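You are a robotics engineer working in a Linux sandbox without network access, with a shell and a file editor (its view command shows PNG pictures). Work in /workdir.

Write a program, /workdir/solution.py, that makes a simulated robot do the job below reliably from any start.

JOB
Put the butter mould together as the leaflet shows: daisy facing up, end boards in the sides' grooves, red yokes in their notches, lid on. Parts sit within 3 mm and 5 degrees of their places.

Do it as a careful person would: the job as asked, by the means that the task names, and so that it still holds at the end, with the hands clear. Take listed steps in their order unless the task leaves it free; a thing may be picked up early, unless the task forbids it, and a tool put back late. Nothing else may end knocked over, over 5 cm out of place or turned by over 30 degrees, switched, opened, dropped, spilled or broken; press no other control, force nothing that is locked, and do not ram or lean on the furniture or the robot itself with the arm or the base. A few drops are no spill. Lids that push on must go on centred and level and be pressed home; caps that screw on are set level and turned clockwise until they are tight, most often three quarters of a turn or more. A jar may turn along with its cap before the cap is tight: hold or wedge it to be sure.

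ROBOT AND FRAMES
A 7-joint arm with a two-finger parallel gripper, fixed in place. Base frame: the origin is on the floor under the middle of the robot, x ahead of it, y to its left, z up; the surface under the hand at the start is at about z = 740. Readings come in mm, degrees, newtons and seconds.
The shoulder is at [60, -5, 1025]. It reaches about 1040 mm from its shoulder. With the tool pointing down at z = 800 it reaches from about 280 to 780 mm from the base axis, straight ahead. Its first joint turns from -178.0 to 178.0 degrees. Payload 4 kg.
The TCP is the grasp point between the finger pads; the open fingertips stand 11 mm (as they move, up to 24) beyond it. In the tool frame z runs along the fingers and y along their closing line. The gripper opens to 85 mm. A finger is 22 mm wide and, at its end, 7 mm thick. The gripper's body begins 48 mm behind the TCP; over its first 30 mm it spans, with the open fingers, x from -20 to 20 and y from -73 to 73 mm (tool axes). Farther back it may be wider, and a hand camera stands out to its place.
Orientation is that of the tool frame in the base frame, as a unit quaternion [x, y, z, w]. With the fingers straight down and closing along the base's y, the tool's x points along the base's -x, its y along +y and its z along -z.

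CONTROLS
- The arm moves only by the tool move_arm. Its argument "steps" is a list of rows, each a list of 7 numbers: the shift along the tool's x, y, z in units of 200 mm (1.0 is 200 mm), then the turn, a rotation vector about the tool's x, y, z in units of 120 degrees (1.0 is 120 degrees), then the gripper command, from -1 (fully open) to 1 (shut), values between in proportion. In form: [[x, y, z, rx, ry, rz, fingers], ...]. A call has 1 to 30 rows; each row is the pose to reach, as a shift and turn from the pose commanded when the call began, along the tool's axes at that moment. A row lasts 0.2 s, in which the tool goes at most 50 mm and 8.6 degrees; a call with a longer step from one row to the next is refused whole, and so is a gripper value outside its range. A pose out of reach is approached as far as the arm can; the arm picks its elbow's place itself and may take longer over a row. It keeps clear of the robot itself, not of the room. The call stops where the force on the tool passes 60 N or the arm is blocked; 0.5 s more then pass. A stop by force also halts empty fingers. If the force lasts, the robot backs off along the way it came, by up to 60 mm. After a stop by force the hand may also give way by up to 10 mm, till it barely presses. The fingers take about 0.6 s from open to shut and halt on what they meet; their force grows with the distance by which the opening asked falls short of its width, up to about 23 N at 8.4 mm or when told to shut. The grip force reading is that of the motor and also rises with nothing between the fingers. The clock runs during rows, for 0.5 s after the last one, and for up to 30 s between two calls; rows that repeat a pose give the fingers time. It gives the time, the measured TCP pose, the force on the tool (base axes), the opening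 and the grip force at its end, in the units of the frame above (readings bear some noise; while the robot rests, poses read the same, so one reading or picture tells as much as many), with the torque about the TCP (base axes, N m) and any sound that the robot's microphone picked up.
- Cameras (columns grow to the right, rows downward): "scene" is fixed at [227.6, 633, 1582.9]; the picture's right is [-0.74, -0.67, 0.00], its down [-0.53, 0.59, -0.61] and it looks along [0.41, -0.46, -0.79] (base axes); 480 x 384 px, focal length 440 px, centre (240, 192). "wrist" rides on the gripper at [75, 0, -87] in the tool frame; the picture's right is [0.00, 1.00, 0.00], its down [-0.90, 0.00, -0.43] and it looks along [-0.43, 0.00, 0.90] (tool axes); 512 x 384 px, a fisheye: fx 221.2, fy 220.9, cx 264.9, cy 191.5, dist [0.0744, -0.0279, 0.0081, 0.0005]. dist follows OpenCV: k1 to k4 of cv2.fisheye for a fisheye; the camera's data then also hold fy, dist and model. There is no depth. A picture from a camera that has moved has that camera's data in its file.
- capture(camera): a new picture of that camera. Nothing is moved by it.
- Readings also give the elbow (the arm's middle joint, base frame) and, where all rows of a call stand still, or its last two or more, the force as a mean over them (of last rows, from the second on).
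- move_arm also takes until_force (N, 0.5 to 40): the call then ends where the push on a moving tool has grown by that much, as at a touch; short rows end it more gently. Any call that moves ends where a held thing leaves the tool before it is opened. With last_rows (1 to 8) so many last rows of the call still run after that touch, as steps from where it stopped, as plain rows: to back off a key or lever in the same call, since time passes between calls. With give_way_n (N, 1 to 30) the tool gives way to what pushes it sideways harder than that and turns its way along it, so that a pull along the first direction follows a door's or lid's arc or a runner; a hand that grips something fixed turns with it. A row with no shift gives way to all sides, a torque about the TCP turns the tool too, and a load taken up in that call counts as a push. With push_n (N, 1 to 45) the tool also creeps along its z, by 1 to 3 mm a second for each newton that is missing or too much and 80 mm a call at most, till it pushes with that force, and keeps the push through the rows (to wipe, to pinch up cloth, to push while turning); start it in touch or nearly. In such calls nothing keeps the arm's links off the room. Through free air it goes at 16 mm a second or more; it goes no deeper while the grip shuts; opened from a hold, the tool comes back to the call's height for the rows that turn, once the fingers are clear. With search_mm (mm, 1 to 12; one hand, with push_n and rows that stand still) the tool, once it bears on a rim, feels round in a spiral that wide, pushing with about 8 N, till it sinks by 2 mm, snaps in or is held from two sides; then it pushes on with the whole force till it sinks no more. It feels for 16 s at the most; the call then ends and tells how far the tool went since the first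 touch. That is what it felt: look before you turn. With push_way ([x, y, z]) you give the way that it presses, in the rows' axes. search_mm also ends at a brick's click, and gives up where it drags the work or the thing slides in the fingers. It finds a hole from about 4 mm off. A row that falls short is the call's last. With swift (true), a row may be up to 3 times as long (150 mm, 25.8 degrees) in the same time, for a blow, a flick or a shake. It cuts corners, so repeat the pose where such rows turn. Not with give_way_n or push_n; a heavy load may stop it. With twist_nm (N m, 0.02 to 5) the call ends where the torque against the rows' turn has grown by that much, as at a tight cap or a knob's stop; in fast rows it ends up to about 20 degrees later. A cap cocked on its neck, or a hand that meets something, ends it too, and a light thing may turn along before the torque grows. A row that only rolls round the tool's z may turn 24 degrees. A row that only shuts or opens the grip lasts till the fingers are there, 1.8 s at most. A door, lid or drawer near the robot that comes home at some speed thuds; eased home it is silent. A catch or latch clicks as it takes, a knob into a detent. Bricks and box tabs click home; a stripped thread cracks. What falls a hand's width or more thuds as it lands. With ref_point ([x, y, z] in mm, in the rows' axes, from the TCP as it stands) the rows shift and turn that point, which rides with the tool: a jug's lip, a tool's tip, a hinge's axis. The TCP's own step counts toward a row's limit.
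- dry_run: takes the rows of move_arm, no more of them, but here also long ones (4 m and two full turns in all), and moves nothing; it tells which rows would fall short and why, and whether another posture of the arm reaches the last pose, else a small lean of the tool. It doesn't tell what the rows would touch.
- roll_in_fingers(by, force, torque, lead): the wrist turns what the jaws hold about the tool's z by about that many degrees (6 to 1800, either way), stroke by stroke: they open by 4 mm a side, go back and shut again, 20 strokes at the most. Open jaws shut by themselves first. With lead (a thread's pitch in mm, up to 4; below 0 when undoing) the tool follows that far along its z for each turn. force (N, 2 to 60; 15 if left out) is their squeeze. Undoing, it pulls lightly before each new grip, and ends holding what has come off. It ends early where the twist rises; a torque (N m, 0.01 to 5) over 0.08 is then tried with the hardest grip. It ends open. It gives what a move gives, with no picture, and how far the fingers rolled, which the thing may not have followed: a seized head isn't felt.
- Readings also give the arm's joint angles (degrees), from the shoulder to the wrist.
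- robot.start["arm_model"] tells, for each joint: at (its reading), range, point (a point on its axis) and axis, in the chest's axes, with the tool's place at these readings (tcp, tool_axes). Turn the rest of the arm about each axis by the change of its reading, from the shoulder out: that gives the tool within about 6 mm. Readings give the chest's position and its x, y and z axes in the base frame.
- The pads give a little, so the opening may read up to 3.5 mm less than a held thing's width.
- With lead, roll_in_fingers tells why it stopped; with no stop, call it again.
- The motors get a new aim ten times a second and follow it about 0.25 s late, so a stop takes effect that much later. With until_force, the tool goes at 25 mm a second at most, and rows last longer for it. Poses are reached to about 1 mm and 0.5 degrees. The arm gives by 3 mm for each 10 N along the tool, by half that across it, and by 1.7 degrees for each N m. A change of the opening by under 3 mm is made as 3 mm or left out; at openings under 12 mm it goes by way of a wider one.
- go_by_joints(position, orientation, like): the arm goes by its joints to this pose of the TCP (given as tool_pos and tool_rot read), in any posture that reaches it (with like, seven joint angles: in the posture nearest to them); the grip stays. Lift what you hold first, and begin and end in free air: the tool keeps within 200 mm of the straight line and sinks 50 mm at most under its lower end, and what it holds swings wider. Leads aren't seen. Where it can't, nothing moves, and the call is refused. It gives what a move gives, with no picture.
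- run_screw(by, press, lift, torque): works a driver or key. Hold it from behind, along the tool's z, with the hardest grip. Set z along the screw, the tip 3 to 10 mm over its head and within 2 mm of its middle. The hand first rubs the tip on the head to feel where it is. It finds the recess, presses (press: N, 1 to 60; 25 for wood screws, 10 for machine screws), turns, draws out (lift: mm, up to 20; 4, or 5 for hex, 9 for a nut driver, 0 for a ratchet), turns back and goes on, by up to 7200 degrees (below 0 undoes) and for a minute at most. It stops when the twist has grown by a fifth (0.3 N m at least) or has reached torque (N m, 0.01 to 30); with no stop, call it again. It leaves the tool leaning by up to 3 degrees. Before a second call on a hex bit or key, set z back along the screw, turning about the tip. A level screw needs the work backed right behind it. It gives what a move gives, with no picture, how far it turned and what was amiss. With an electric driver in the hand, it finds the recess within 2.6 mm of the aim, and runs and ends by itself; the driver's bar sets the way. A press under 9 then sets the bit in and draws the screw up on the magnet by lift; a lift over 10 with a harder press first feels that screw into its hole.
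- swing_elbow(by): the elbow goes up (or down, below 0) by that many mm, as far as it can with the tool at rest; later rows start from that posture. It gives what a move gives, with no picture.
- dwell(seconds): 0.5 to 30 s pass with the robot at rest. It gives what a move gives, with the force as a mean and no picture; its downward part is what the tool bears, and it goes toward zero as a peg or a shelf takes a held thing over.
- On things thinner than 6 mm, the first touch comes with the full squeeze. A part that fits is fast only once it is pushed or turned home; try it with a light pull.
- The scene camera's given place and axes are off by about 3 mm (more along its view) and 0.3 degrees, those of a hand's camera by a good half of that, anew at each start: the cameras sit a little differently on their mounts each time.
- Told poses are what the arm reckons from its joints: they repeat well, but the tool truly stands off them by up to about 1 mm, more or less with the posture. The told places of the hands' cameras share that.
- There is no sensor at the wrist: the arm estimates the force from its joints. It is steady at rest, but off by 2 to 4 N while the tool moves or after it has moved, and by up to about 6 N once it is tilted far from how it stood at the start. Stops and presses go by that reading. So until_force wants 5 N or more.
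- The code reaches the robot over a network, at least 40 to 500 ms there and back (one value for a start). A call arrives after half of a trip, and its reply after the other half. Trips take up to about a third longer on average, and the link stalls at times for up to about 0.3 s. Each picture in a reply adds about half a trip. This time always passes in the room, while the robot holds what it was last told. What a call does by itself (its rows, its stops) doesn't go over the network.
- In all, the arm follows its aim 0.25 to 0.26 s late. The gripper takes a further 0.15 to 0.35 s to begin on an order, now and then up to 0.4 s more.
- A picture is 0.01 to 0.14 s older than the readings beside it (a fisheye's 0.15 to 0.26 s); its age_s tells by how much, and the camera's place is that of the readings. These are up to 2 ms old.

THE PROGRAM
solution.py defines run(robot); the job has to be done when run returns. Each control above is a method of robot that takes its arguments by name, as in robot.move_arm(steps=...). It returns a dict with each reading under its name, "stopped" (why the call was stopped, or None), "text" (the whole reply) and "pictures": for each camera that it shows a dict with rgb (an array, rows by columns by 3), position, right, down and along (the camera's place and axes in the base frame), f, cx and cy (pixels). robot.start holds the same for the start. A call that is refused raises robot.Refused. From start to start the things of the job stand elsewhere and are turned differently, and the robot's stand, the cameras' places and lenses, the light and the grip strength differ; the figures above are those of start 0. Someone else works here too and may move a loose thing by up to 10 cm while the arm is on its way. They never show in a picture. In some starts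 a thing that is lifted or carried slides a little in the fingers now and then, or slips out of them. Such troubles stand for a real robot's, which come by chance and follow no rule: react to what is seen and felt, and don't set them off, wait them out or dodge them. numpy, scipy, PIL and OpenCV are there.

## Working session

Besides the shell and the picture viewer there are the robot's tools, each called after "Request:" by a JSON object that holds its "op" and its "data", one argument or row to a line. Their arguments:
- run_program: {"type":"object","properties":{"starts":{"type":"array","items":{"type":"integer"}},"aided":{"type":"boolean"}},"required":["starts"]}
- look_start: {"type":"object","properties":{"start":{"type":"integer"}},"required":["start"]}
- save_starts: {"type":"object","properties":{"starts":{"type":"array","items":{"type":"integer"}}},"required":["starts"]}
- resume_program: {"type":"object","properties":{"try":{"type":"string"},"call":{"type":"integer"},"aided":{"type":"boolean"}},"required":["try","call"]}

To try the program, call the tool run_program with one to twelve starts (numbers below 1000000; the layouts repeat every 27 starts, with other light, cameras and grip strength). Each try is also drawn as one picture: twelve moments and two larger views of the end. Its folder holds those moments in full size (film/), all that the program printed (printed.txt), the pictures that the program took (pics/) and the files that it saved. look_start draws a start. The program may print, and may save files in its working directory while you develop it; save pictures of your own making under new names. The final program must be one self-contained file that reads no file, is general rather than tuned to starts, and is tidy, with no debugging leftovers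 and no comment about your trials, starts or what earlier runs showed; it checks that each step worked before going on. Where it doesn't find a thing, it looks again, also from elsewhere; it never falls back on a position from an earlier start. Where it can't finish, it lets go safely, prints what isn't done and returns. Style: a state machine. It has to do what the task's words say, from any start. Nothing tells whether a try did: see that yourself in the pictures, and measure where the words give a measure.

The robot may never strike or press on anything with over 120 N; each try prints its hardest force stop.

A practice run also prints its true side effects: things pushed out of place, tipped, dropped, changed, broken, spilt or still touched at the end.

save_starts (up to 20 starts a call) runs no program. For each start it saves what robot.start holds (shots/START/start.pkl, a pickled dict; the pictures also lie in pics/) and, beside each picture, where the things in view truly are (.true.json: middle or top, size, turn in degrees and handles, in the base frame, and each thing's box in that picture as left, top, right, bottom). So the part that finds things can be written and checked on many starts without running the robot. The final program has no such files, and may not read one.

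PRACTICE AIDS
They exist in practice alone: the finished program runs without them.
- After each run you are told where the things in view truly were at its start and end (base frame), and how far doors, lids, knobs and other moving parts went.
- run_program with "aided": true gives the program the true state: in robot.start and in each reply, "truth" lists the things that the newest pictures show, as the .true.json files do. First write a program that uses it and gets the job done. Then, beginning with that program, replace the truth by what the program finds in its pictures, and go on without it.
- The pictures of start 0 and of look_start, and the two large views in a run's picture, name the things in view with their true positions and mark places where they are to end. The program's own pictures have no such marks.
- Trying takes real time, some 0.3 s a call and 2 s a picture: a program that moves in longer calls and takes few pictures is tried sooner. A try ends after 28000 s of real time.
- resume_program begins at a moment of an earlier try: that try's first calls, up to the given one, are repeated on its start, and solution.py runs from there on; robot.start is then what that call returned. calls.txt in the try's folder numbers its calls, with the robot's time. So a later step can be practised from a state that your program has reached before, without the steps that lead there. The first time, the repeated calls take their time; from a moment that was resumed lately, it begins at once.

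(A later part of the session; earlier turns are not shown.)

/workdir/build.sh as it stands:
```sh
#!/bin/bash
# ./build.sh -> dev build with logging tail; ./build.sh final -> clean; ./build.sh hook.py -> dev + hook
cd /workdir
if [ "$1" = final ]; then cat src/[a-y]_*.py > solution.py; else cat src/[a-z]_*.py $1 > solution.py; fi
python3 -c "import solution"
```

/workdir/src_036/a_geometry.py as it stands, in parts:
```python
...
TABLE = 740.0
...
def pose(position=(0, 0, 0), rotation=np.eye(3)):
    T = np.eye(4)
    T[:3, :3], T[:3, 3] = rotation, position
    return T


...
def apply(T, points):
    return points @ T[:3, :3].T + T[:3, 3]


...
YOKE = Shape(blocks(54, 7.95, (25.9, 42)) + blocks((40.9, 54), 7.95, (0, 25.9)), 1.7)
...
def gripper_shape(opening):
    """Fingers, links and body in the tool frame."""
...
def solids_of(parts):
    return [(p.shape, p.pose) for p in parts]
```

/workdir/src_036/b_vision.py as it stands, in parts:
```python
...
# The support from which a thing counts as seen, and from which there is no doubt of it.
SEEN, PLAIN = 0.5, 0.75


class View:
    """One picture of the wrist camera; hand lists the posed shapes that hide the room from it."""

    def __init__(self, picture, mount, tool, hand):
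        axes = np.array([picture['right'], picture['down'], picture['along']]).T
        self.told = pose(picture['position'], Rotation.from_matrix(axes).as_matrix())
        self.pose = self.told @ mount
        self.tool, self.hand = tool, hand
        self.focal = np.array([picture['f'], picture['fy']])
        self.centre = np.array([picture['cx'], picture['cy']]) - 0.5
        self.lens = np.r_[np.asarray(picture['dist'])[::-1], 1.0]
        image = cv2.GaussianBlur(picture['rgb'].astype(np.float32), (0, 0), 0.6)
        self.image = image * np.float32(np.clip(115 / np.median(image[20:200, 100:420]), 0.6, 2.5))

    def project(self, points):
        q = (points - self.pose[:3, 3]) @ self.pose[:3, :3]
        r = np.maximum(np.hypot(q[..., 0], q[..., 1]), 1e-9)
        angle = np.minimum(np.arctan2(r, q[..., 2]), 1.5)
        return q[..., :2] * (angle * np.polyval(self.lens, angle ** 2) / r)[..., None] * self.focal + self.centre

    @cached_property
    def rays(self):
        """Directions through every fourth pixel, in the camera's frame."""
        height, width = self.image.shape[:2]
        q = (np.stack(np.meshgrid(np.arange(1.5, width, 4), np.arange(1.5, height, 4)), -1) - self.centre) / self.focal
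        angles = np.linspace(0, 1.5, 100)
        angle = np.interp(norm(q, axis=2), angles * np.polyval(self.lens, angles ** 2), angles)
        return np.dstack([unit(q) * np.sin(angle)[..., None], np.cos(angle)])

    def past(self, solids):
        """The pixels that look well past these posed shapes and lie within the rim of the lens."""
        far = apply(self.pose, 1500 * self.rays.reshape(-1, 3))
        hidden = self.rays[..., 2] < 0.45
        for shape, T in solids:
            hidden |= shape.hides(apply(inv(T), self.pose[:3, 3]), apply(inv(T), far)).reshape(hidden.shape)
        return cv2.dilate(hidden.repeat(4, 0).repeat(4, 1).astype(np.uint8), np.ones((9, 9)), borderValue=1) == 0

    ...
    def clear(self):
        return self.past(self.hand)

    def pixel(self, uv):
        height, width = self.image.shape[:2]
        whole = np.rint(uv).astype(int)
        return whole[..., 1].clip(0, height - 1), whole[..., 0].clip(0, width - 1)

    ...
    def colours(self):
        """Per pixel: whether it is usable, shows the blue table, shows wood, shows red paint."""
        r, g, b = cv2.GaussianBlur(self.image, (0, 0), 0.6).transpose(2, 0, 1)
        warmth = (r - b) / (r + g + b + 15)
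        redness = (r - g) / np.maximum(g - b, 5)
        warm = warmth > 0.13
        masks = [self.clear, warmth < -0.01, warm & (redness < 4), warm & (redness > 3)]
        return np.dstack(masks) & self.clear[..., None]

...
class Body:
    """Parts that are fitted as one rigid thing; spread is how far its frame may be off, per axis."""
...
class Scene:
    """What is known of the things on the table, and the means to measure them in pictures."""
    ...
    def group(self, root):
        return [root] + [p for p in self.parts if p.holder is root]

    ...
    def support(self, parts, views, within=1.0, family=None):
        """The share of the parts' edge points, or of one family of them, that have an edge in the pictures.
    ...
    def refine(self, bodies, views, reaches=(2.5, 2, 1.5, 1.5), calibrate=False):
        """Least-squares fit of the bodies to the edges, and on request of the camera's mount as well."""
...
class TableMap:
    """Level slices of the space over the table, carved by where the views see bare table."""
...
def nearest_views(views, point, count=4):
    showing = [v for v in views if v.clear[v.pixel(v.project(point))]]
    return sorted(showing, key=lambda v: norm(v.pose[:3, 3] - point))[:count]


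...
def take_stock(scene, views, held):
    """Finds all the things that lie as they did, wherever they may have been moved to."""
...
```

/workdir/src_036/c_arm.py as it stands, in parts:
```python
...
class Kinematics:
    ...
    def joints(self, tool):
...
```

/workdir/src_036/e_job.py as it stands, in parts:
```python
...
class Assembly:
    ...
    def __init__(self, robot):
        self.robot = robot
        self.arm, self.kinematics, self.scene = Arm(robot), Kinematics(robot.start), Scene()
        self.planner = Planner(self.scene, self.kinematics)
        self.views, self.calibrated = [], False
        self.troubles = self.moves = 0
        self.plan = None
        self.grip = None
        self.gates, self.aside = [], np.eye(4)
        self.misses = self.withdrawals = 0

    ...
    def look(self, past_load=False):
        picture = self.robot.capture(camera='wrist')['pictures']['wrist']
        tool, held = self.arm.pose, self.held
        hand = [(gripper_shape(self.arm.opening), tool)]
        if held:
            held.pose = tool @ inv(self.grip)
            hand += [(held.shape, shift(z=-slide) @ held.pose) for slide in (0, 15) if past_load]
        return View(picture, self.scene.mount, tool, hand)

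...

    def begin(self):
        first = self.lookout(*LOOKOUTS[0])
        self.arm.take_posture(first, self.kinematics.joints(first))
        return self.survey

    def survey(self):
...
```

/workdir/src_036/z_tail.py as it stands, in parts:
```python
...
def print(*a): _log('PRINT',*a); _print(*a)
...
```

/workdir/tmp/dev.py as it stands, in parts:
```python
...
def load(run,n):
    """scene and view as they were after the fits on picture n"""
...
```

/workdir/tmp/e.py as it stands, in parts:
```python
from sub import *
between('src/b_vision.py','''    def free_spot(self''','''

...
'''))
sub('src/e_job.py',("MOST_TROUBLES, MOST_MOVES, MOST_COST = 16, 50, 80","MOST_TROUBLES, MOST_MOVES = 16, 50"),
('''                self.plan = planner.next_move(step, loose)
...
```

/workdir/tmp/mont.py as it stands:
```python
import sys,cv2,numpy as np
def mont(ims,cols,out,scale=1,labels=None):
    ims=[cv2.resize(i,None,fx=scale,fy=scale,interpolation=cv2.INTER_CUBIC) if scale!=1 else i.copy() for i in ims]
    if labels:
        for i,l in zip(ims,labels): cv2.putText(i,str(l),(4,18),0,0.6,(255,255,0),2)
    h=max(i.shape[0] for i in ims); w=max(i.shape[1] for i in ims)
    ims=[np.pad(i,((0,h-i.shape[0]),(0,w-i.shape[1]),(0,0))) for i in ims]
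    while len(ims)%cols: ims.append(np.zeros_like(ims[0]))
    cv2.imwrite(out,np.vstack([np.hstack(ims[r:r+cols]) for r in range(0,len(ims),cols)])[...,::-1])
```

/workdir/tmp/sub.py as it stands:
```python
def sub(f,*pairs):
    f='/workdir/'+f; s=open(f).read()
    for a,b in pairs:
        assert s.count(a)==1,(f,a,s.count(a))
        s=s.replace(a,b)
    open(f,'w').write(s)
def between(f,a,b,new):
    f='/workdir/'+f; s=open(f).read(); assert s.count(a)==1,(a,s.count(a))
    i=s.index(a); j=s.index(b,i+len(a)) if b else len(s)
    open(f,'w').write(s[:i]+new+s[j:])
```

Request:
{"op": "run_program", "data": {
  "starts": [1030,1031,1032,1033,1034,1035]
}}

```text
start 1030: the program ran to its end; ended at 510 s after 279 calls; force stops 0; side effects: none; picture: runs/037_start1030/film.png
truly, at the start (base frame, mm): mould base middle [551.0, 179.0, 756.0], turned 8.0 degrees; daisy plate middle [444.0, 10.0, 747.0], turned 2.0 degrees; grooved side middle [644.0, 478.0, 776.0], turned -99.0 degrees; end board middle [628.0, 32.0, 771.0], turned -109.0 degrees; locking yoke middle [548.0, 392.0, 761.0], turned 140.0 degrees; grooved side middle [703.0, 469.0, 776.0], turned -99.0 degrees; end board middle [680.0, 14.0, 771.0], turned -109.0 degrees; locking yoke middle [512.0, 307.0, 761.0], turned 19.0 degrees; mould lid middle [655.0, -277.0, 764.0], turned 85.0 degrees; narrow drying stand middle [654.0, 23.0, 748.0], turned -109.0 degrees
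truly, at the end (base frame, mm): mould base middle [551.0, 179.0, 756.0], turned 8.0 degrees; grooved side middle [556.0, 145.0, 786.0], turned 7.0 degrees; locking yoke middle [629.0, 189.0, 805.0], turned 97.0 degrees; grooved side middle [548.0, 213.0, 786.0], turned -172.0 degrees; end board middle [495.0, 171.0, 790.0], turned 97.0 degrees; locking yoke middle [475.0, 169.0, 805.0], turned -83.0 degrees; mould lid middle [553.0, 180.0, 828.0], turned -173.0 degrees; narrow drying stand middle [654.0, 23.0, 748.0], turned -109.0 degrees
carry: the lid has slipped out of the fingers
The butter mould is assembled.

start 1031: the program ran to its end; ended at 917 s after 404 calls; force stops 0; side effects: none; picture: runs/037_start1031/film.png
truly, at the start (base frame, mm): mould base middle [572.0, 192.0, 756.0], turned 180.0 degrees; daisy plate middle [625.0, -9.0, 747.0], turned 62.0 degrees; grooved side middle [648.0, 417.0, 776.0], turned -91.0 degrees; end board middle [715.0, 32.0, 771.0], turned -95.0 degrees; locking yoke middle [384.0, 330.0, 761.0], turned 96.0 degrees; grooved side middle [708.0, 417.0, 776.0], turned -91.0 degrees; end board middle [770.0, 27.0, 771.0], turned -95.0 degrees; locking yoke middle [473.0, 317.0, 761.0], turned -134.0 degrees; mould lid middle [699.0, -166.0, 764.0], turned 119.0 degrees
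truly, at the end (base frame, mm): mould base middle [572.0, 192.0, 756.0], turned 180.0 degrees; grooved side middle [573.0, 158.0, 786.0], turned 0.0 degrees; locking yoke middle [651.0, 192.0, 805.0], turned 89.0 degrees; grooved side middle [573.0, 226.0, 786.0], turned 180.0 degrees; locking yoke middle [495.0, 193.0, 805.0], turned -91.0 degrees; mould lid middle [572.0, 192.0, 828.0], turned 0.0 degrees; narrow drying stand middle [743.0, 29.0, 748.0], turned -95.0 degrees
carry: the daisy plate has slipped out of the fingers
lift: the arm stopped short (stopped in row 5: the held thing left the tool; the commanded pose is now the measured one)
carry: the arm stopped short (stopped in row 6: the held thing left the tool; the commanded pose is now the measured one)
The butter mould is assembled.

start 1032: the program ran to its end; ended at 535 s after 280 calls; force stops 0; side effects: none; picture: runs/037_start1032/film.png
truly, at the start (base frame, mm): mould base middle [615.0, 23.0, 756.0], turned -116.0 degrees; daisy plate middle [393.0, -132.0, 747.0], turned 142.0 degrees; grooved side middle [700.0, 315.0, 776.0], turned -99.0 degrees; end board middle [604.0, -159.0, 771.0], turned -118.0 degrees; locking yoke middle [436.0, 272.0, 761.0], turned 169.0 degrees; grooved side middle [759.0, 306.0, 776.0], turned -99.0 degrees; end board middle [653.0, -185.0, 771.0], turned -118.0 degrees; locking yoke middle [479.0, 134.0, 761.0], turned 69.0 degrees; mould lid middle [675.0, -334.0, 764.0], turned 101.0 degrees
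truly, at the end (base frame, mm): mould base middle [615.0, 23.0, 756.0], turned -116.0 degrees; grooved side middle [645.0, 8.0, 786.0], turned 64.0 degrees; locking yoke middle [648.0, 94.0, 805.0], turned 154.0 degrees; grooved side middle [584.0, 38.0, 786.0], turned -116.0 degrees; end board middle [590.0, -29.0, 789.0], turned 154.0 degrees; locking yoke middle [581.0, -48.0, 805.0], turned -26.0 degrees; mould lid middle [616.0, 24.0, 828.0], turned -116.0 degrees; narrow drying stand middle [629.0, -172.0, 748.0], turned -118.0 degrees
carry: the lid has slipped out of the fingers
The butter mould is assembled.

start 1033: the program ran to its end; ended at 1180 s after 406 calls; force stops 0; side effects: none; picture: runs/037_start1033/film.png
truly, at the start (base frame, mm): mould base middle [577.0, 205.0, 756.0], turned -76.0 degrees; daisy plate middle [430.0, -96.0, 747.0], turned -93.0 degrees; grooved side middle [636.0, 487.0, 776.0], turned -81.0 degrees; end board middle [629.0, 17.0, 771.0], turned -83.0 degrees; locking yoke middle [393.0, 245.0, 761.0], turned -138.0 degrees; grooved side middle [695.0, 496.0, 776.0], turned -81.0 degrees; end board middle [683.0, 24.0, 771.0], turned -83.0 degrees; locking yoke middle [472.0, 453.0, 761.0], turned -88.0 degrees; mould lid middle [695.0, -172.0, 764.0], turned 143.0 degrees; narrow drying stand middle [656.0, 20.0, 748.0], turned -83.0 degrees
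truly, at the end (base frame, mm): mould base middle [577.0, 205.0, 756.0], turned -76.0 degrees; daisy plate middle [430.0, -96.0, 747.0], turned -93.0 degrees; grooved side middle [636.0, 487.0, 776.0], turned -81.0 degrees; end board middle [629.0, 17.0, 771.0], turned -83.0 degrees; locking yoke middle [393.0, 245.0, 761.0], turned -138.0 degrees; grooved side middle [695.0, 496.0, 776.0], turned -81.0 degrees; end board middle [683.0, 24.0, 771.0], turned -83.0 degrees; locking yoke middle [472.0, 453.0, 761.0], turned -88.0 degrees; mould lid middle [695.0, -172.0, 764.0], turned 143.0 degrees; narrow drying stand middle [656.0, 20.0, 748.0], turned -83.0 degrees
seek: not to be seen: lid, daisy plate, end board, end board
seek: not to be seen: lid, daisy plate, end board, end board
seek: not to be seen: lid, daisy plate, end board, end board
seek: not to be seen: lid, daisy plate, end board, end board
seek: not to be seen: lid, daisy plate, end board, end board
seek: not to be seen: lid, daisy plate, end board, end board
seek: not to be seen: lid, daisy plate, end board, end board
seek: not to be seen: lid, daisy plate, end board, end board
seek: not to be seen: lid, daisy plate, end board, end board
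seek: not to be seen: lid, daisy plate, end board, end board
seek: not to be seen: lid, daisy plate, end board, end board
seek: not to be seen: lid, daisy plate, end board, end board
seek: not to be seen: lid, daisy plate, end board, end board
seek: not to be seen: lid, daisy plate, end board, end board
seek: not to be seen: lid, daisy plate, end board, end board
seek: not to be seen: lid, daisy plate, end board, end board
Not in place: daisy plate, side, side, end board, end board, yoke, yoke, lid

start 1034: the program ran to its end; ended at 394 s after 231 calls; force stops 0; side effects: none; picture: runs/037_start1034/film.png
truly, at the start (base frame, mm): mould base middle [526.0, -24.0, 756.0], turned -88.0 degrees; daisy plate middle [585.0, -210.0, 747.0], turned 113.0 degrees; grooved side middle [732.0, 182.0, 776.0], turned -88.0 degrees; end board middle [716.0, -193.0, 771.0], turned -61.0 degrees; locking yoke middle [461.0, 133.0, 761.0], turned -12.0 degrees; grooved side middle [792.0, 184.0, 776.0], turned -88.0 degrees; end board middle [764.0, -166.0, 771.0], turned -61.0 degrees; locking yoke middle [583.0, 172.0, 761.0], turned 95.0 degrees; mould lid middle [753.0, -30.0, 764.0], turned 113.0 degrees
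truly, at the end (base frame, mm): mould base middle [526.0, -24.0, 756.0], turned -88.0 degrees; grooved side middle [493.0, -25.0, 786.0], turned -88.0 degrees; locking yoke middle [529.0, -101.0, 805.0], turned 2.0 degrees; grooved side middle [560.0, -22.0, 786.0], turned 92.0 degrees; locking yoke middle [525.0, 54.0, 805.0], turned 2.0 degrees; mould lid middle [527.0, -22.0, 828.0], turned 92.0 degrees; narrow drying stand middle [740.0, -179.0, 748.0], turned -61.0 degrees; wide drying stand middle [762.0, 183.0, 748.0], turned -88.0 degrees
The butter mould is assembled.

start 1035: the program ran to its end; ended at 646 s after 307 calls; force stops 0; side effects: none; picture: runs/037_start1035/film.png
truly, at the start (base frame, mm): mould base middle [716.0, 131.0, 756.0], turned 101.0 degrees; daisy plate middle [548.0, 132.0, 747.0], turned -130.0 degrees; grooved side middle [569.0, 424.0, 776.0], turned -71.0 degrees; end board middle [581.0, -59.0, 771.0], turned -124.0 degrees; locking yoke middle [420.0, 212.0, 761.0], turned 53.0 degrees; grooved side middle [626.0, 444.0, 776.0], turned -71.0 degrees; end board middle [627.0, -90.0, 771.0], turned -124.0 degrees; locking yoke middle [452.0, 398.0, 761.0], turned -96.0 degrees; mould lid middle [662.0, -237.0, 764.0], turned 149.0 degrees; narrow drying stand middle [604.0, -75.0, 748.0], turned -124.0 degrees; wide drying stand middle [598.0, 434.0, 748.0], turned -71.0 degrees
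truly, at the end (base frame, mm): mould base middle [716.0, 131.0, 756.0], turned 101.0 degrees; grooved side middle [749.0, 138.0, 786.0], turned 101.0 degrees; end board middle [727.0, 75.0, 790.0], turned -168.0 degrees; locking yoke middle [731.0, 55.0, 805.0], turned 11.0 degrees; grooved side middle [683.0, 124.0, 786.0], turned -79.0 degrees; end board middle [704.0, 188.0, 790.0], turned -168.0 degrees; locking yoke middle [701.0, 207.0, 805.0], turned -168.0 degrees; mould lid middle [715.0, 132.0, 828.0], turned -79.0 degrees; narrow drying stand middle [604.0, -75.0, 748.0], turned -124.0 degrees
carry: the yoke has slipped out of the fingers
carry: the yoke has slipped out of the fingers
The butter mould is assembled.
```

```bash
cd /workdir && cat > tmp/raws.py <<'E'
from dev import *
_,_v,_S=load('034_start201',29); CAM=inv(_v.told)@_S['tool']
def views_of(d,a=1,b=15):
    V=[]
    for f in sorted(glob.glob(d+'/pics/*_wrist.png'),key=lambda f:int(f.split('/')[-1].split('_')[0]))[a:b]:
        pic=json.load(open(f[:-3]+'json')); pic['rgb']=cv2.imread(f)[...,::-1]
        T=pose(pic['position'],Rotation.from_matrix(np.array([pic['right'],pic['down'],pic['along']]).T).as_matrix())@CAM
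        V.append(View(pic,np.eye(4),T,[(gripper_shape(85),T)])); V[-1].raw=pic['rgb']
    return V
def classes(v):
    c=v.colours; im=np.zeros(v.raw.shape,np.uint8); im[c[...,0]]=90; im[c[...,1]]=(40,80,255); im[c[...,2]]=(230,190,60); im[c[...,3]]=(255,0,0); return im
E
cd tmp && python3 - <<'E'
from raws import *
V=views_of('/workdir/runs/037_start1033')
sel=[V[i] for i in (0,2,8)]
im=np.vstack([np.hstack([v.raw for v in sel]),np.hstack([classes(v) for v in sel])])
cv2.imwrite('o.png',cv2.resize(im,None,fx=.8,fy=.8,interpolation=cv2.INTER_AREA)[...,::-1])
E
```

```text
(no output)
```

View /workdir/tmp/o.png

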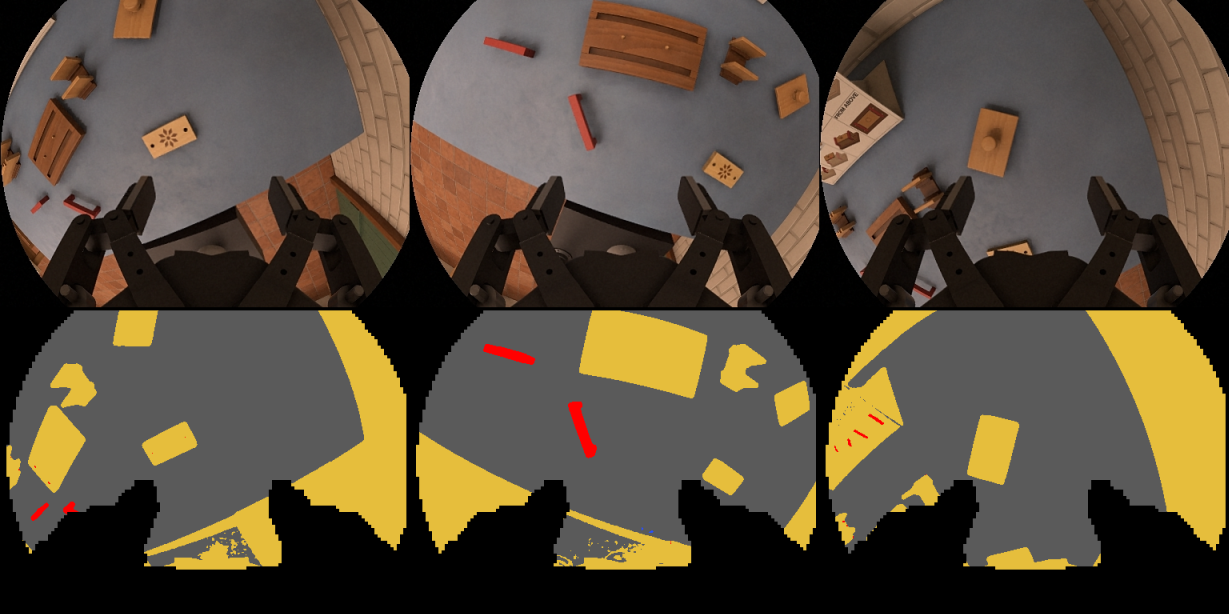

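Request:
{"op": "save_starts", "data": {
  "starts": [2000,2001,2002,2003,2004,2005,2006,2007,2008,2009,2010,2011,2012,2013,2014,2015,2016,2017,2018,2019]
}}

```text
shots/2000: start.pkl, pics/000_scene.true.json, pics/000_wrist.true.json
shots/2001: start.pkl, pics/000_scene.true.json, pics/000_wrist.true.json
shots/2002: start.pkl, pics/000_scene.true.json, pics/000_wrist.true.json
shots/2003: start.pkl, pics/000_scene.true.json, pics/000_wrist.true.json
shots/2004: start.pkl, pics/000_scene.true.json, pics/000_wrist.true.json
shots/2005: start.pkl, pics/000_scene.true.json, pics/000_wrist.true.json
shots/2006: start.pkl, pics/000_scene.true.json, pics/000_wrist.true.json
shots/2007: start.pkl, pics/000_scene.true.json, pics/000_wrist.true.json
shots/2008: start.pkl, pics/000_scene.true.json, pics/000_wrist.true.json
shots/2009: start.pkl, pics/000_scene.true.json, pics/000_wrist.true.json
shots/2010: start.pkl, pics/000_scene.true.json, pics/000_wrist.true.json
shots/2011: start.pkl, pics/000_scene.true.json, pics/000_wrist.true.json
shots/2012: start.pkl, pics/000_scene.true.json, pics/000_wrist.true.json
shots/2013: start.pkl, pics/000_scene.true.json, pics/000_wrist.true.json
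shots/2014: start.pkl, pics/000_scene.true.json, pics/000_wrist.true.json
shots/2015: start.pkl, pics/000_scene.true.json, pics/000_wrist.true.json
shots/2016: start.pkl, pics/000_scene.true.json, pics/000_wrist.true.json
shots/2017: start.pkl, pics/000_scene.true.json, pics/000_wrist.true.json
shots/2018: start.pkl, pics/000_scene.true.json, pics/000_wrist.true.json
shots/2019: start.pkl, pics/000_scene.true.json, pics/000_wrist.true.json
```

```bash
cd /workdir/tmp && cat > t12.py <<'E'
from raws import *
import re,os
D={}
for d in sorted(glob.glob('/workdir/runs/0[23]*'))+glob.glob('/workdir/shots/*'):
    n=int(re.findall(r'\d+',d)[-1])
    if os.path.exists(d+'/pics/000_wrist.png') and (n not in D or 'shots' in d): D[n]=d
R=[]
for n,d in sorted(D.items()):
    v=views_of(d,0,1)[0]
    g=np.stack(np.meshgrid(np.arange(-100,101,5),np.arange(-100,101,5),[0]),-1).reshape(-1,3)+np.r_[v.tool[:2,3],TABLE]
    px=v.pixel(v.project(g)); ok=v.clear[px]; c=v.raw[px][ok].astype(float); m=np.median(c,0)
    w=(c[:,0]-c[:,2])/c.sum(1)
    f=v.raw.astype(np.float32); noise=np.median(np.abs(f-cv2.GaussianBlur(f,(0,0),2))[px][ok])/m.mean()*115
    gr=f.mean(2); s=[np.percentile(np.hypot(*np.gradient(cv2.GaussianBlur(gr,(0,0),k)))[220:,100:420],99.7) for k in (.3,2)]
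    R.append((n,*m,(m[0]-m[2])/m.sum()*100,(2*m[1]-m[0]-m[2])/m.sum()*100,ok.mean()*100,(w>np.median(w)+.1).mean()*100,noise,s[0]/s[1]))
R=np.array(R); np.set_printoptions(precision=1); print(len(R),'n r g b warmth green clear% wood% noise sharp')
print(np.percentile(R,[0,10,50,90,100],axis=0))
for k,name in((4,'warmth'),(5,'green'),(2,'bright'),(8,'noise'),(9,'sharp')):
    o=R[np.argsort(R[:,k])]; print(name,[(int(r[0]),round(float(r[k]),1)) for r in o[[0,1,2,-3,-2,-1]]])
E
python3 t12.py
```

```text
79 n r g b warmth green clear% wood% noise sharp
[[   0.    82.    90.    94.   -11.8   -8.7  100.     0.     0.5    1.9]
 [   7.8   90.8  100.6  112.   -10.    -1.4  100.     0.     0.6    2.1]
 [ 206.   115.   127.   143.    -8.1   -0.3  100.     8.4    1.     2.5]
 [2011.2  144.2  163.2  185.8   -4.9    1.1  100.    26.     1.6    2.9]
 [2019.   183.   232.   254.    11.1    4.   100.    47.7    2.3    3.2]]
warmth [(19, -11.8), (2001, -10.7), (2018, -10.6), (24, 1.4), (1, 5.5), (202, 11.1)]
green [(201, -8.7), (24, -5.6), (1031, -2.0), (200, 1.6), (2006, 2.1), (2018, 4.0)]
bright [(24, 90.0), (2009, 95.0), (208, 97.0), (18, 181.0), (212, 183.0), (2018, 232.0)]
noise [(1025, 0.5), (8, 0.5), (2003, 0.5), (26, 1.8), (19, 2.2), (1, 2.3)]
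sharp [(52, 1.9), (4, 1.9), (2012, 1.9), (2019, 3.1), (1033, 3.2), (2018, 3.2)]
```

Request:
{"op": "save_starts", "data": {
  "starts": [2020,2021,2022,2023,2024,2025,2026,2027,2028,2029,2030,2031,2032,2033,2034,2035,2036,2037,2038,2039]
}}

```text
shots/2020: start.pkl, pics/000_scene.true.json, pics/000_wrist.true.json
shots/2021: start.pkl, pics/000_scene.true.json, pics/000_wrist.true.json
shots/2022: start.pkl, pics/000_scene.true.json, pics/000_wrist.true.json
shots/2023: start.pkl, pics/000_scene.true.json, pics/000_wrist.true.json
shots/2024: start.pkl, pics/000_scene.true.json, pics/000_wrist.true.json
shots/2025: start.pkl, pics/000_scene.true.json, pics/000_wrist.true.json
shots/2026: start.pkl, pics/000_scene.true.json, pics/000_wrist.true.json
shots/2027: start.pkl, pics/000_scene.true.json, pics/000_wrist.true.json
shots/2028: start.pkl, pics/000_scene.true.json, pics/000_wrist.true.json
shots/2029: start.pkl, pics/000_scene.true.json, pics/000_wrist.true.json
shots/2030: start.pkl, pics/000_scene.true.json, pics/000_wrist.true.json
shots/2031: start.pkl, pics/000_scene.true.json, pics/000_wrist.true.json
shots/2032: start.pkl, pics/000_scene.true.json, pics/000_wrist.true.json
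shots/2033: start.pkl, pics/000_scene.true.json, pics/000_wrist.true.json
shots/2034: start.pkl, pics/000_scene.true.json, pics/000_wrist.true.json
shots/2035: start.pkl, pics/000_scene.true.json, pics/000_wrist.true.json
shots/2036: start.pkl, pics/000_scene.true.json, pics/000_wrist.true.json
shots/2037: start.pkl, pics/000_scene.true.json, pics/000_wrist.true.json
shots/2038: start.pkl, pics/000_scene.true.json, pics/000_wrist.true.json
shots/2039: start.pkl, pics/000_scene.true.json, pics/000_wrist.true.json
```

Request:
{"op": "save_starts", "data": {
  "starts": [2040,2041,2042,2043,2044,2045,2046,2047,2048,2049,2050,2051,2052,2053,2054,2055,2056,2057,2058,2059]
}}

```text
shots/2040: start.pkl, pics/000_scene.true.json, pics/000_wrist.true.json
shots/2041: start.pkl, pics/000_scene.true.json, pics/000_wrist.true.json
shots/2042: start.pkl, pics/000_scene.true.json, pics/000_wrist.true.json
shots/2043: start.pkl, pics/000_scene.true.json, pics/000_wrist.true.json
shots/2044: start.pkl, pics/000_scene.true.json, pics/000_wrist.true.json
shots/2045: start.pkl, pics/000_scene.true.json, pics/000_wrist.true.json
shots/2046: start.pkl, pics/000_scene.true.json, pics/000_wrist.true.json
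shots/2047: start.pkl, pics/000_scene.true.json, pics/000_wrist.true.json
shots/2048: start.pkl, pics/000_scene.true.json, pics/000_wrist.true.json
shots/2049: start.pkl, pics/000_scene.true.json, pics/000_wrist.true.json
shots/2050: start.pkl, pics/000_scene.true.json, pics/000_wrist.true.json
shots/2051: start.pkl, pics/000_scene.true.json, pics/000_wrist.true.json
shots/2052: start.pkl, pics/000_scene.true.json, pics/000_wrist.true.json
shots/2053: start.pkl, pics/000_scene.true.json, pics/000_wrist.true.json
shots/2054: start.pkl, pics/000_scene.true.json, pics/000_wrist.true.json
shots/2055: start.pkl, pics/000_scene.true.json, pics/000_wrist.true.json
shots/2056: start.pkl, pics/000_scene.true.json, pics/000_wrist.true.json
shots/2057: start.pkl, pics/000_scene.true.json, pics/000_wrist.true.json
shots/2058: start.pkl, pics/000_scene.true.json, pics/000_wrist.true.json
shots/2059: start.pkl, pics/000_scene.true.json, pics/000_wrist.true.json
```

Request:
{"op": "save_starts", "data": {
  "starts": [2060,2061,2062,2063,2064,2065,2066,2067,2068,2069,2070,2071,2072,2073,2074,2075,2076,2077,2078,2079]
}}

```text
shots/2060: start.pkl, pics/000_scene.true.json, pics/000_wrist.true.json
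shots/2061: start.pkl, pics/000_scene.true.json, pics/000_wrist.true.json
shots/2062: start.pkl, pics/000_scene.true.json, pics/000_wrist.true.json
shots/2063: start.pkl, pics/000_scene.true.json, pics/000_wrist.true.json
shots/2064: start.pkl, pics/000_scene.true.json, pics/000_wrist.true.json
shots/2065: start.pkl, pics/000_scene.true.json, pics/000_wrist.true.json
shots/2066: start.pkl, pics/000_scene.true.json, pics/000_wrist.true.json
shots/2067: start.pkl, pics/000_scene.true.json, pics/000_wrist.true.json
shots/2068: start.pkl, pics/000_scene.true.json, pics/000_wrist.true.json
shots/2069: start.pkl, pics/000_scene.true.json, pics/000_wrist.true.json
shots/2070: start.pkl, pics/000_scene.true.json, pics/000_wrist.true.json
shots/2071: start.pkl, pics/000_scene.true.json, pics/000_wrist.true.json
shots/2072: start.pkl, pics/000_scene.true.json, pics/000_wrist.true.json
shots/2073: start.pkl, pics/000_scene.true.json, pics/000_wrist.true.json
shots/2074: start.pkl, pics/000_scene.true.json, pics/000_wrist.true.json
shots/2075: start.pkl, pics/000_scene.true.json, pics/000_wrist.true.json
shots/2076: start.pkl, pics/000_scene.true.json, pics/000_wrist.true.json
shots/2077: start.pkl, pics/000_scene.true.json, pics/000_wrist.true.json
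shots/2078: start.pkl, pics/000_scene.true.json, pics/000_wrist.true.json
shots/2079: start.pkl, pics/000_scene.true.json, pics/000_wrist.true.json
```

Request:
{"op": "save_starts", "data": {
  "starts": [2080,2081,2082,2083,2084,2085,2086,2087,2088,2089,2090,2091,2092,2093,2094,2095,2096,2097,2098,2099]
}}

```text
shots/2080: start.pkl, pics/000_scene.true.json, pics/000_wrist.true.json
shots/2081: start.pkl, pics/000_scene.true.json, pics/000_wrist.true.json
shots/2082: start.pkl, pics/000_scene.true.json, pics/000_wrist.true.json
shots/2083: start.pkl, pics/000_scene.true.json, pics/000_wrist.true.json
shots/2084: start.pkl, pics/000_scene.true.json, pics/000_wrist.true.json
shots/2085: start.pkl, pics/000_scene.true.json, pics/000_wrist.true.json
shots/2086: start.pkl, pics/000_scene.true.json, pics/000_wrist.true.json
shots/2087: start.pkl, pics/000_scene.true.json, pics/000_wrist.true.json
shots/2088: start.pkl, pics/000_scene.true.json, pics/000_wrist.true.json
shots/2089: start.pkl, pics/000_scene.true.json, pics/000_wrist.true.json
shots/2090: start.pkl, pics/000_scene.true.json, pics/000_wrist.true.json
shots/2091: start.pkl, pics/000_scene.true.json, pics/000_wrist.true.json
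shots/2092: start.pkl, pics/000_scene.true.json, pics/000_wrist.true.json
shots/2093: start.pkl, pics/000_scene.true.json, pics/000_wrist.true.json
shots/2094: start.pkl, pics/000_scene.true.json, pics/000_wrist.true.json
shots/2095: start.pkl, pics/000_scene.true.json, pics/000_wrist.true.json
shots/2096: start.pkl, pics/000_scene.true.json, pics/000_wrist.true.json
shots/2097: start.pkl, pics/000_scene.true.json, pics/000_wrist.true.json
shots/2098: start.pkl, pics/000_scene.true.json, pics/000_wrist.true.json
shots/2099: start.pkl, pics/000_scene.true.json, pics/000_wrist.true.json
```

```bash
cd /workdir/tmp && python3 - <<'E'
from sub import *
sub('tmp/t12.py',("np.arange(-100,101,5),np.arange(-100,101,5)","np.arange(-250,251,10),np.arange(-250,251,10)"),
("    w=(c[:,0]-c[:,2])/c.sum(1)\n","    w=(c[:,0]-c[:,2])/(c.sum(1)+15); m=np.median(c[w<=np.median(w)],0)\n"))
E
python3 t12.py
```

```text
159 n r g b warmth green clear% wood% noise sharp
[[   0.    78.    91.    94.   -13.1   -2.4   84.2    3.     0.5    1.8]
 [  15.8   89.8  103.   116.   -11.3   -1.    86.     8.2    0.7    2. ]
 [2020.   107.   123.   141.    -9.     0.    92.    18.2    1.1    2.4]
 [2083.2  131.1  150.   169.2   -6.5    0.9   95.7   31.9    1.6    3. ]
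 [2099.   172.   221.   252.     0.4    2.8   96.6   39.9    2.1    3.2]]
warmth [(213, -13.1), (19, -12.9), (2032, -12.7), (2026, -3.7), (2070, -3.6), (1033, 0.4)]
green [(19, -2.4), (2063, -2.0), (1033, -1.8), (0, 1.9), (2006, 2.1), (2018, 2.8)]
bright [(2009, 91.0), (1033, 92.0), (2039, 93.0), (212, 182.0), (2031, 192.0), (2018, 221.0)]
noise [(2063, 0.5), (2031, 0.5), (2022, 0.5), (203, 1.9), (2005, 2.0), (19, 2.1)]
sharp [(2066, 1.8), (2080, 1.9), (52, 1.9), (2038, 3.1), (1033, 3.2), (2018, 3.2)]
```

```bash
cd /workdir/tmp && python3 - <<'E'
from sub import *
sub('src/b_vision.py',
("SEEN, PLAIN = 0.5, 0.75\n",'''SEEN, PLAIN = 0.5, 0.75
# The table's blue in white light, as red, green and blue in proportion.
TABLE_COLOUR = (0.86, 1.0, 1.16)


def warmth_of(pixels):
    return (pixels[..., 0] - pixels[..., 2]) / (pixels.sum(-1) + 15)
'''),
("def __init__(self, picture, mount, tool, hand):","def __init__(self, picture, mount, tool, hand, cast=1.0):"),
("cv2.GaussianBlur(picture['rgb'].astype(np.float32), (0, 0), 0.6)","cv2.GaussianBlur(np.float32(picture['rgb'] / cast), (0, 0), 0.6)"),
('''    @cached_property
    def colours(self):''','''    def colour_cast(self):
        """By what factor each colour is too strong, going by the table, which is the bluest thing in view."""
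        pixels = self.image[self.clear]
        bluest = pixels[np.argsort(warmth_of(pixels))[:len(pixels) // 4]]
        cast = np.median(bluest, 0) / TABLE_COLOUR
        return cast / cast.mean()

    @cached_property
    def colours(self):'''),
('''        r, g, b = cv2.GaussianBlur(self.image, (0, 0), 0.6).transpose(2, 0, 1)
        warmth = (r - b) / (r + g + b + 15)
        redness = (r - g) / np.maximum(g - b, 5)
''','''        smooth = cv2.GaussianBlur(self.image, (0, 0), 0.6)
        r, g, b = smooth.transpose(2, 0, 1)
        warmth, redness = warmth_of(smooth), (r - g) / np.maximum(g - b, 5)
'''))
sub('src/e_job.py',
("self.views, self.calibrated = [], False","self.views, self.calibrated, self.cast = [], False, np.ones(3)"),
("return View(picture, self.scene.mount, tool, hand)","return View(picture, self.scene.mount, tool, hand, self.cast)"),
('''    def begin(self):
''','''    def begin(self):
        """Takes the working posture, with the elbow up, and balances the camera's colours."""
'''),
('''self.kinematics.joints(first))
''','''self.kinematics.joints(first))
        self.cast = self.cast * self.look().colour_cast()
'''))
sub('tmp/raws.py',("def views_of(d,a=1,b=15):","def views_of(d,a=1,b=15,cast=1.0):"),("[(gripper_shape(85),T)]))","[(gripper_shape(85),T)],cast))"))
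E
cat > t13.py <<'E'
from raws import *
for run in sys.argv[1:]:
    d=glob.glob('/workdir/runs/'+run)[0]; cast=views_of(d,1,2)[0].colour_cast(); V=views_of(d,1,15,cast); sc=Scene()
    take_stock(sc,V[:10],None); m0=len(sc.missing)
    for vs,r in((V[:10],(3,2,1.5)),(V,(6,5,4,3,2,2,1.5,1.5))):
        sc.refine([Body([p],(5,5,.3,.05,.05,5),prior=p.settled) for p in sc.known],vs,r,calibrate=True)
    take_stock(sc,V,None)
    G=TableMap.GRID[::3,::3][(cv2.erode(np.uint8(sc.table.top),np.ones((21,21)))>0)[::3,::3]]; tw=[]; cl={}
    for v in V:
        px=v.pixel(v.project(G)); ok=v.clear[px]&v.past(solids_of(sc.known))[px]; tw+=list(warmth_of(v.image[px][ok]))
        for p in (sc.base,sc.daisy,sc.lid,sc.yokes[0]):
            px=v.pixel(v.project(apply(p.pose,p.shape.core))); cl.setdefault(p.name[:4],[]).extend(v.colours[px][v.clear[px],3 if p.shape is YOKE else 2])
    print(run,cast,'missing',m0,len(sc.missing),'table',np.percentile(tw,[1,50,99,99.9]),{k:round(float(np.mean(x)),2) for k,x in cl.items()},'least support',round(min(sc.support(sc.group(p),nearest_views(V,p.middle)) for p in sc.known if not p.holder),2),flush=True)
E
(python3 t13.py 037_start1033 035_start213 035_start212 023_start19 > a.txt & python3 t13.py 035_start208 035_start203 037_start1031 036_start1026 > b.txt; wait; cat a.txt b.txt)
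```

```text
037_start1033 [1.17 0.97 0.86] missing 0 0 table [-0.1  -0.09  0.04  0.13] {'base': 0.99, 'dais': 0.88, 'lid': 1.0, 'yoke': 0.95} least support 0.86
035_start213 [0.94 1.02 1.04] missing 0 0 table [-0.1  -0.09 -0.07  0.19] {'base': 0.98, 'dais': 0.97, 'lid': 1.0, 'yoke': 0.96} least support 0.75
035_start212 [0.97 1.01 1.02] missing 0 0 table [-0.1  -0.09  0.08  0.25] {'base': 0.99, 'dais': 0.96, 'lid': 1.0, 'yoke': 0.97} least support 0.77
023_start19 [0.97 0.99 1.04] missing 0 0 table [-0.11 -0.09 -0.06  0.1 ] {'base': 0.99, 'dais': 0.97, 'lid': 1.0, 'yoke': 0.96} least support 0.71
035_start208 [0.99 1.   1.01] missing 0 0 table [-0.1  -0.09 -0.06  0.1 ] {'base': 0.99, 'dais': 0.96, 'lid': 1.0, 'yoke': 0.99} least support 0.7
035_start203 [0.97 1.01 1.01] missing 0 0 table [-0.1  -0.09 -0.06  0.06] {'base': 0.98, 'dais': 0.99, 'lid': 0.99, 'yoke': 1.0} least support 0.75
037_start1031 [1.01 0.99 1.  ] missing 0 0 table [-0.11 -0.09  0.03  0.14] {'base': 0.98, 'dais': 0.98, 'lid': 1.0, 'yoke': 0.99} least support 0.79
036_start1026 [1.   1.01 0.99] missing 0 0 table [-0.1  -0.09 -0.07  0.05] {'base': 0.99, 'dais': 0.88, 'lid': 0.96, 'yoke': 0.96} least support 0.79
```

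```bash
cd /workdir && ./build.sh
```

```text
(no output)
```

Request:
{"op": "run_program", "data": {
  "starts": [1033,2018,2031,2009,2005,2066],
  "aided": true
}}

```text
start 1033: the program ran to its end; ended at 383 s after 228 calls; force stops 0; side effects: none; picture: runs/043_start1033/film.png
truly, at the start (base frame, mm): mould base middle [577.0, 205.0, 756.0], turned -76.0 degrees; daisy plate middle [430.0, -96.0, 747.0], turned -93.0 degrees; grooved side middle [636.0, 487.0, 776.0], turned -81.0 degrees; end board middle [629.0, 17.0, 771.0], turned -83.0 degrees; locking yoke middle [393.0, 245.0, 761.0], turned -138.0 degrees; grooved side middle [695.0, 496.0, 776.0], turned -81.0 degrees; end board middle [683.0, 24.0, 771.0], turned -83.0 degrees; locking yoke middle [472.0, 453.0, 761.0], turned -88.0 degrees; mould lid middle [695.0, -172.0, 764.0], turned 143.0 degrees; narrow drying stand middle [656.0, 20.0, 748.0], turned -83.0 degrees
truly, at the end (base frame, mm): mould base middle [577.0, 205.0, 756.0], turned -76.0 degrees; grooved side middle [545.0, 197.0, 786.0], turned -76.0 degrees; end board middle [564.0, 261.0, 789.0], turned 14.0 degrees; locking yoke middle [597.0, 130.0, 805.0], turned -166.0 degrees; grooved side middle [611.0, 213.0, 786.0], turned 104.0 degrees; end board middle [592.0, 149.0, 790.0], turned 14.0 degrees; locking yoke middle [558.0, 280.0, 805.0], turned -166.0 degrees; mould lid middle [578.0, 204.0, 828.0], turned -76.0 degrees; narrow drying stand middle [656.0, 20.0, 748.0], turned -83.0 degrees
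The butter mould is assembled.

start 2018: the program ran to its end; ended at 561 s after 312 calls; force stops 0; side effects: none; picture: runs/043_start2018/film.png
truly, at the start (base frame, mm): mould base middle [698.0, 185.0, 756.0], turned -167.0 degrees; daisy plate middle [474.0, 204.0, 747.0], turned -85.0 degrees; grooved side middle [689.0, 414.0, 776.0], turned -91.0 degrees; end board middle [699.0, 5.0, 771.0], turned -94.0 degrees; locking yoke middle [492.0, 333.0, 761.0], turned 115.0 degrees; grooved side middle [749.0, 413.0, 776.0], turned -91.0 degrees; end board middle [754.0, 1.0, 771.0], turned -94.0 degrees; locking yoke middle [538.0, 469.0, 761.0], turned 47.0 degrees; mould lid middle [449.0, -94.0, 764.0], turned 25.0 degrees
truly, at the end (base frame, mm): mould base middle [699.0, 185.0, 756.0], turned -167.0 degrees; grooved side middle [707.0, 152.0, 786.0], turned 13.0 degrees; locking yoke middle [775.0, 202.0, 805.0], turned -77.0 degrees; grooved side middle [691.0, 218.0, 786.0], turned -167.0 degrees; end board middle [642.0, 172.0, 789.0], turned -77.0 degrees; locking yoke middle [623.0, 167.0, 805.0], turned 103.0 degrees; mould lid middle [699.0, 185.0, 828.0], turned 13.0 degrees; narrow drying stand middle [727.0, 3.0, 748.0], turned -94.0 degrees
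carry: the daisy plate has slipped out of the fingers
The butter mould is assembled.

start 2031: the program ran to its end; ended at 426 s after 239 calls; force stops 0; side effects: none; picture: runs/043_start2031/film.png
truly, at the start (base frame, mm): mould base middle [615.0, 23.0, 756.0], turned -116.0 degrees; daisy plate middle [393.0, -132.0, 747.0], turned 142.0 degrees; grooved side middle [700.0, 315.0, 776.0], turned -99.0 degrees; end board middle [604.0, -159.0, 771.0], turned -118.0 degrees; locking yoke middle [436.0, 272.0, 761.0], turned 169.0 degrees; grooved side middle [759.0, 306.0, 776.0], turned -99.0 degrees; end board middle [653.0, -185.0, 771.0], turned -118.0 degrees; locking yoke middle [479.0, 134.0, 761.0], turned 69.0 degrees; mould lid middle [675.0, -334.0, 764.0], turned 101.0 degrees
truly, at the end (base frame, mm): mould base middle [615.0, 23.0, 756.0], turned -116.0 degrees; grooved side middle [645.0, 8.0, 786.0], turned 65.0 degrees; locking yoke middle [581.0, -48.0, 805.0], turned 154.0 degrees; grooved side middle [584.0, 37.0, 786.0], turned -116.0 degrees; end board middle [590.0, -30.0, 789.0], turned -25.0 degrees; locking yoke middle [648.0, 93.0, 805.0], turned -25.0 degrees; mould lid middle [615.0, 23.0, 828.0], turned -116.0 degrees; narrow drying stand middle [629.0, -172.0, 748.0], turned -118.0 degrees
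The butter mould is assembled.

start 2009: the program ran to its end; ended at 478 s after 238 calls; force stops 0; side effects: none; picture: runs/043_start2009/film.png
truly, at the start (base frame, mm): mould base middle [693.0, 103.0, 756.0], turned 164.0 degrees; daisy plate middle [510.0, -53.0, 747.0], turned 72.0 degrees; grooved side middle [629.0, 340.0, 776.0], turned -83.0 degrees; end board middle [745.0, -64.0, 771.0], turned -71.0 degrees; locking yoke middle [496.0, 76.0, 761.0], turned -172.0 degrees; grooved side middle [689.0, 347.0, 776.0], turned -83.0 degrees; end board middle [797.0, -46.0, 771.0], turned -71.0 degrees; locking yoke middle [442.0, 156.0, 761.0], turned -47.0 degrees; mould lid middle [589.0, -251.0, 764.0], turned -175.0 degrees; narrow drying stand middle [771.0, -55.0, 748.0], turned -71.0 degrees
truly, at the end (base frame, mm): mould base middle [693.0, 103.0, 756.0], turned 164.0 degrees; grooved side middle [684.0, 70.0, 786.0], turned -15.0 degrees; end board middle [637.0, 118.0, 789.0], turned -105.0 degrees; locking yoke middle [618.0, 123.0, 805.0], turned -105.0 degrees; grooved side middle [702.0, 136.0, 786.0], turned 165.0 degrees; locking yoke middle [768.0, 82.0, 805.0], turned 74.0 degrees; mould lid middle [692.0, 103.0, 828.0], turned 164.0 degrees; narrow drying stand middle [771.0, -55.0, 748.0], turned -71.0 degrees
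The butter mould is assembled.

start 2005: the program ran to its end; ended at 419 s after 228 calls; force stops 0; side effects: none; picture: runs/043_start2005/film.png
truly, at the start (base frame, mm): mould base middle [577.0, 205.0, 756.0], turned -76.0 degrees; daisy plate middle [430.0, -96.0, 747.0], turned -93.0 degrees; grooved side middle [636.0, 487.0, 776.0], turned -81.0 degrees; end board middle [629.0, 17.0, 771.0], turned -83.0 degrees; locking yoke middle [393.0, 245.0, 761.0], turned -138.0 degrees; grooved side middle [695.0, 496.0, 776.0], turned -81.0 degrees; end board middle [683.0, 24.0, 771.0], turned -83.0 degrees; locking yoke middle [472.0, 453.0, 761.0], turned -88.0 degrees; mould lid middle [695.0, -172.0, 764.0], turned 143.0 degrees
truly, at the end (base frame, mm): mould base middle [577.0, 205.0, 756.0], turned -76.0 degrees; grooved side middle [545.0, 197.0, 786.0], turned -76.0 degrees; end board middle [563.0, 262.0, 789.0], turned 15.0 degrees; locking yoke middle [597.0, 131.0, 805.0], turned -165.0 degrees; grooved side middle [610.0, 214.0, 786.0], turned 104.0 degrees; end board middle [592.0, 150.0, 789.0], turned -165.0 degrees; locking yoke middle [558.0, 281.0, 805.0], turned -165.0 degrees; mould lid middle [577.0, 206.0, 828.0], turned -76.0 degrees; narrow drying stand middle [656.0, 20.0, 748.0], turned -83.0 degrees
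The butter mould is assembled.

start 2066: the program ran to its end; ended at 499 s after 312 calls; force stops 0; side effects: none; picture: runs/043_start2066/film.png
truly, at the start (base frame, mm): mould base middle [606.0, 59.0, 756.0], turned -34.0 degrees; daisy plate middle [514.0, -223.0, 747.0], turned 152.0 degrees; grooved side middle [720.0, 400.0, 776.0], turned -99.0 degrees; end board middle [684.0, -138.0, 771.0], turned -99.0 degrees; locking yoke middle [511.0, 298.0, 761.0], turned -84.0 degrees; grooved side middle [780.0, 391.0, 776.0], turned -99.0 degrees; end board middle [739.0, -147.0, 771.0], turned -99.0 degrees; locking yoke middle [685.0, 225.0, 761.0], turned -168.0 degrees; mould lid middle [704.0, -258.0, 764.0], turned -157.0 degrees
truly, at the end (base frame, mm): mould base middle [606.0, 59.0, 756.0], turned -34.0 degrees; grooved side middle [588.0, 31.0, 786.0], turned -34.0 degrees; locking yoke middle [542.0, 103.0, 805.0], turned -123.0 degrees; grooved side middle [625.0, 88.0, 786.0], turned 146.0 degrees; locking yoke middle [671.0, 16.0, 805.0], turned -123.0 degrees; mould lid middle [607.0, 60.0, 828.0], turned 146.0 degrees; narrow drying stand middle [711.0, -143.0, 748.0], turned -99.0 degrees
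insert: the mould is not where it was
The butter mould is assembled.
```

```bash
cd /workdir && ./ev
```

```text
043_start1033 "OK"@228 worst 0.7
043_start2005 daisy:slid2.8@40 end:slid10.2@99 end:slid2.9@122 yokeP:slid2.0@180 "OK"@228 worst 0.7
043_start2009 ym@167 ym@171 "OK"@238 worst 1.1
043_start2018 HUNT daisy plate True "carry: the daisy plate OUT"@46 HUNT daisy plate True side:slid14.3@126 end:slid12.5@145 withdraw@152 end:slid8.7@157 em@192 withdraw@192 end:slid6.1@197 ym@242 ym@246 yokeP:c12@255 yoke:c21@276 "OK"@312 worst 1.3
043_start2031 HUNT daisy plate True end:slid6.2@129 yokeP:slid4.8@187 ym@208 "OK"@239 worst 1.2
043_start2066 daisyTIP:c15@30 end:slid15.0@125 ym@169 ym@173 ym@177 ym@181 ym@185 ym@189 ym@193 ym@197 "insert: the mould is not where it was"@199 yokeP:slid3.9@245 ym@266 ym@270 ym@274 ym@278 ym@282 "OK"@312 worst 1.2
```

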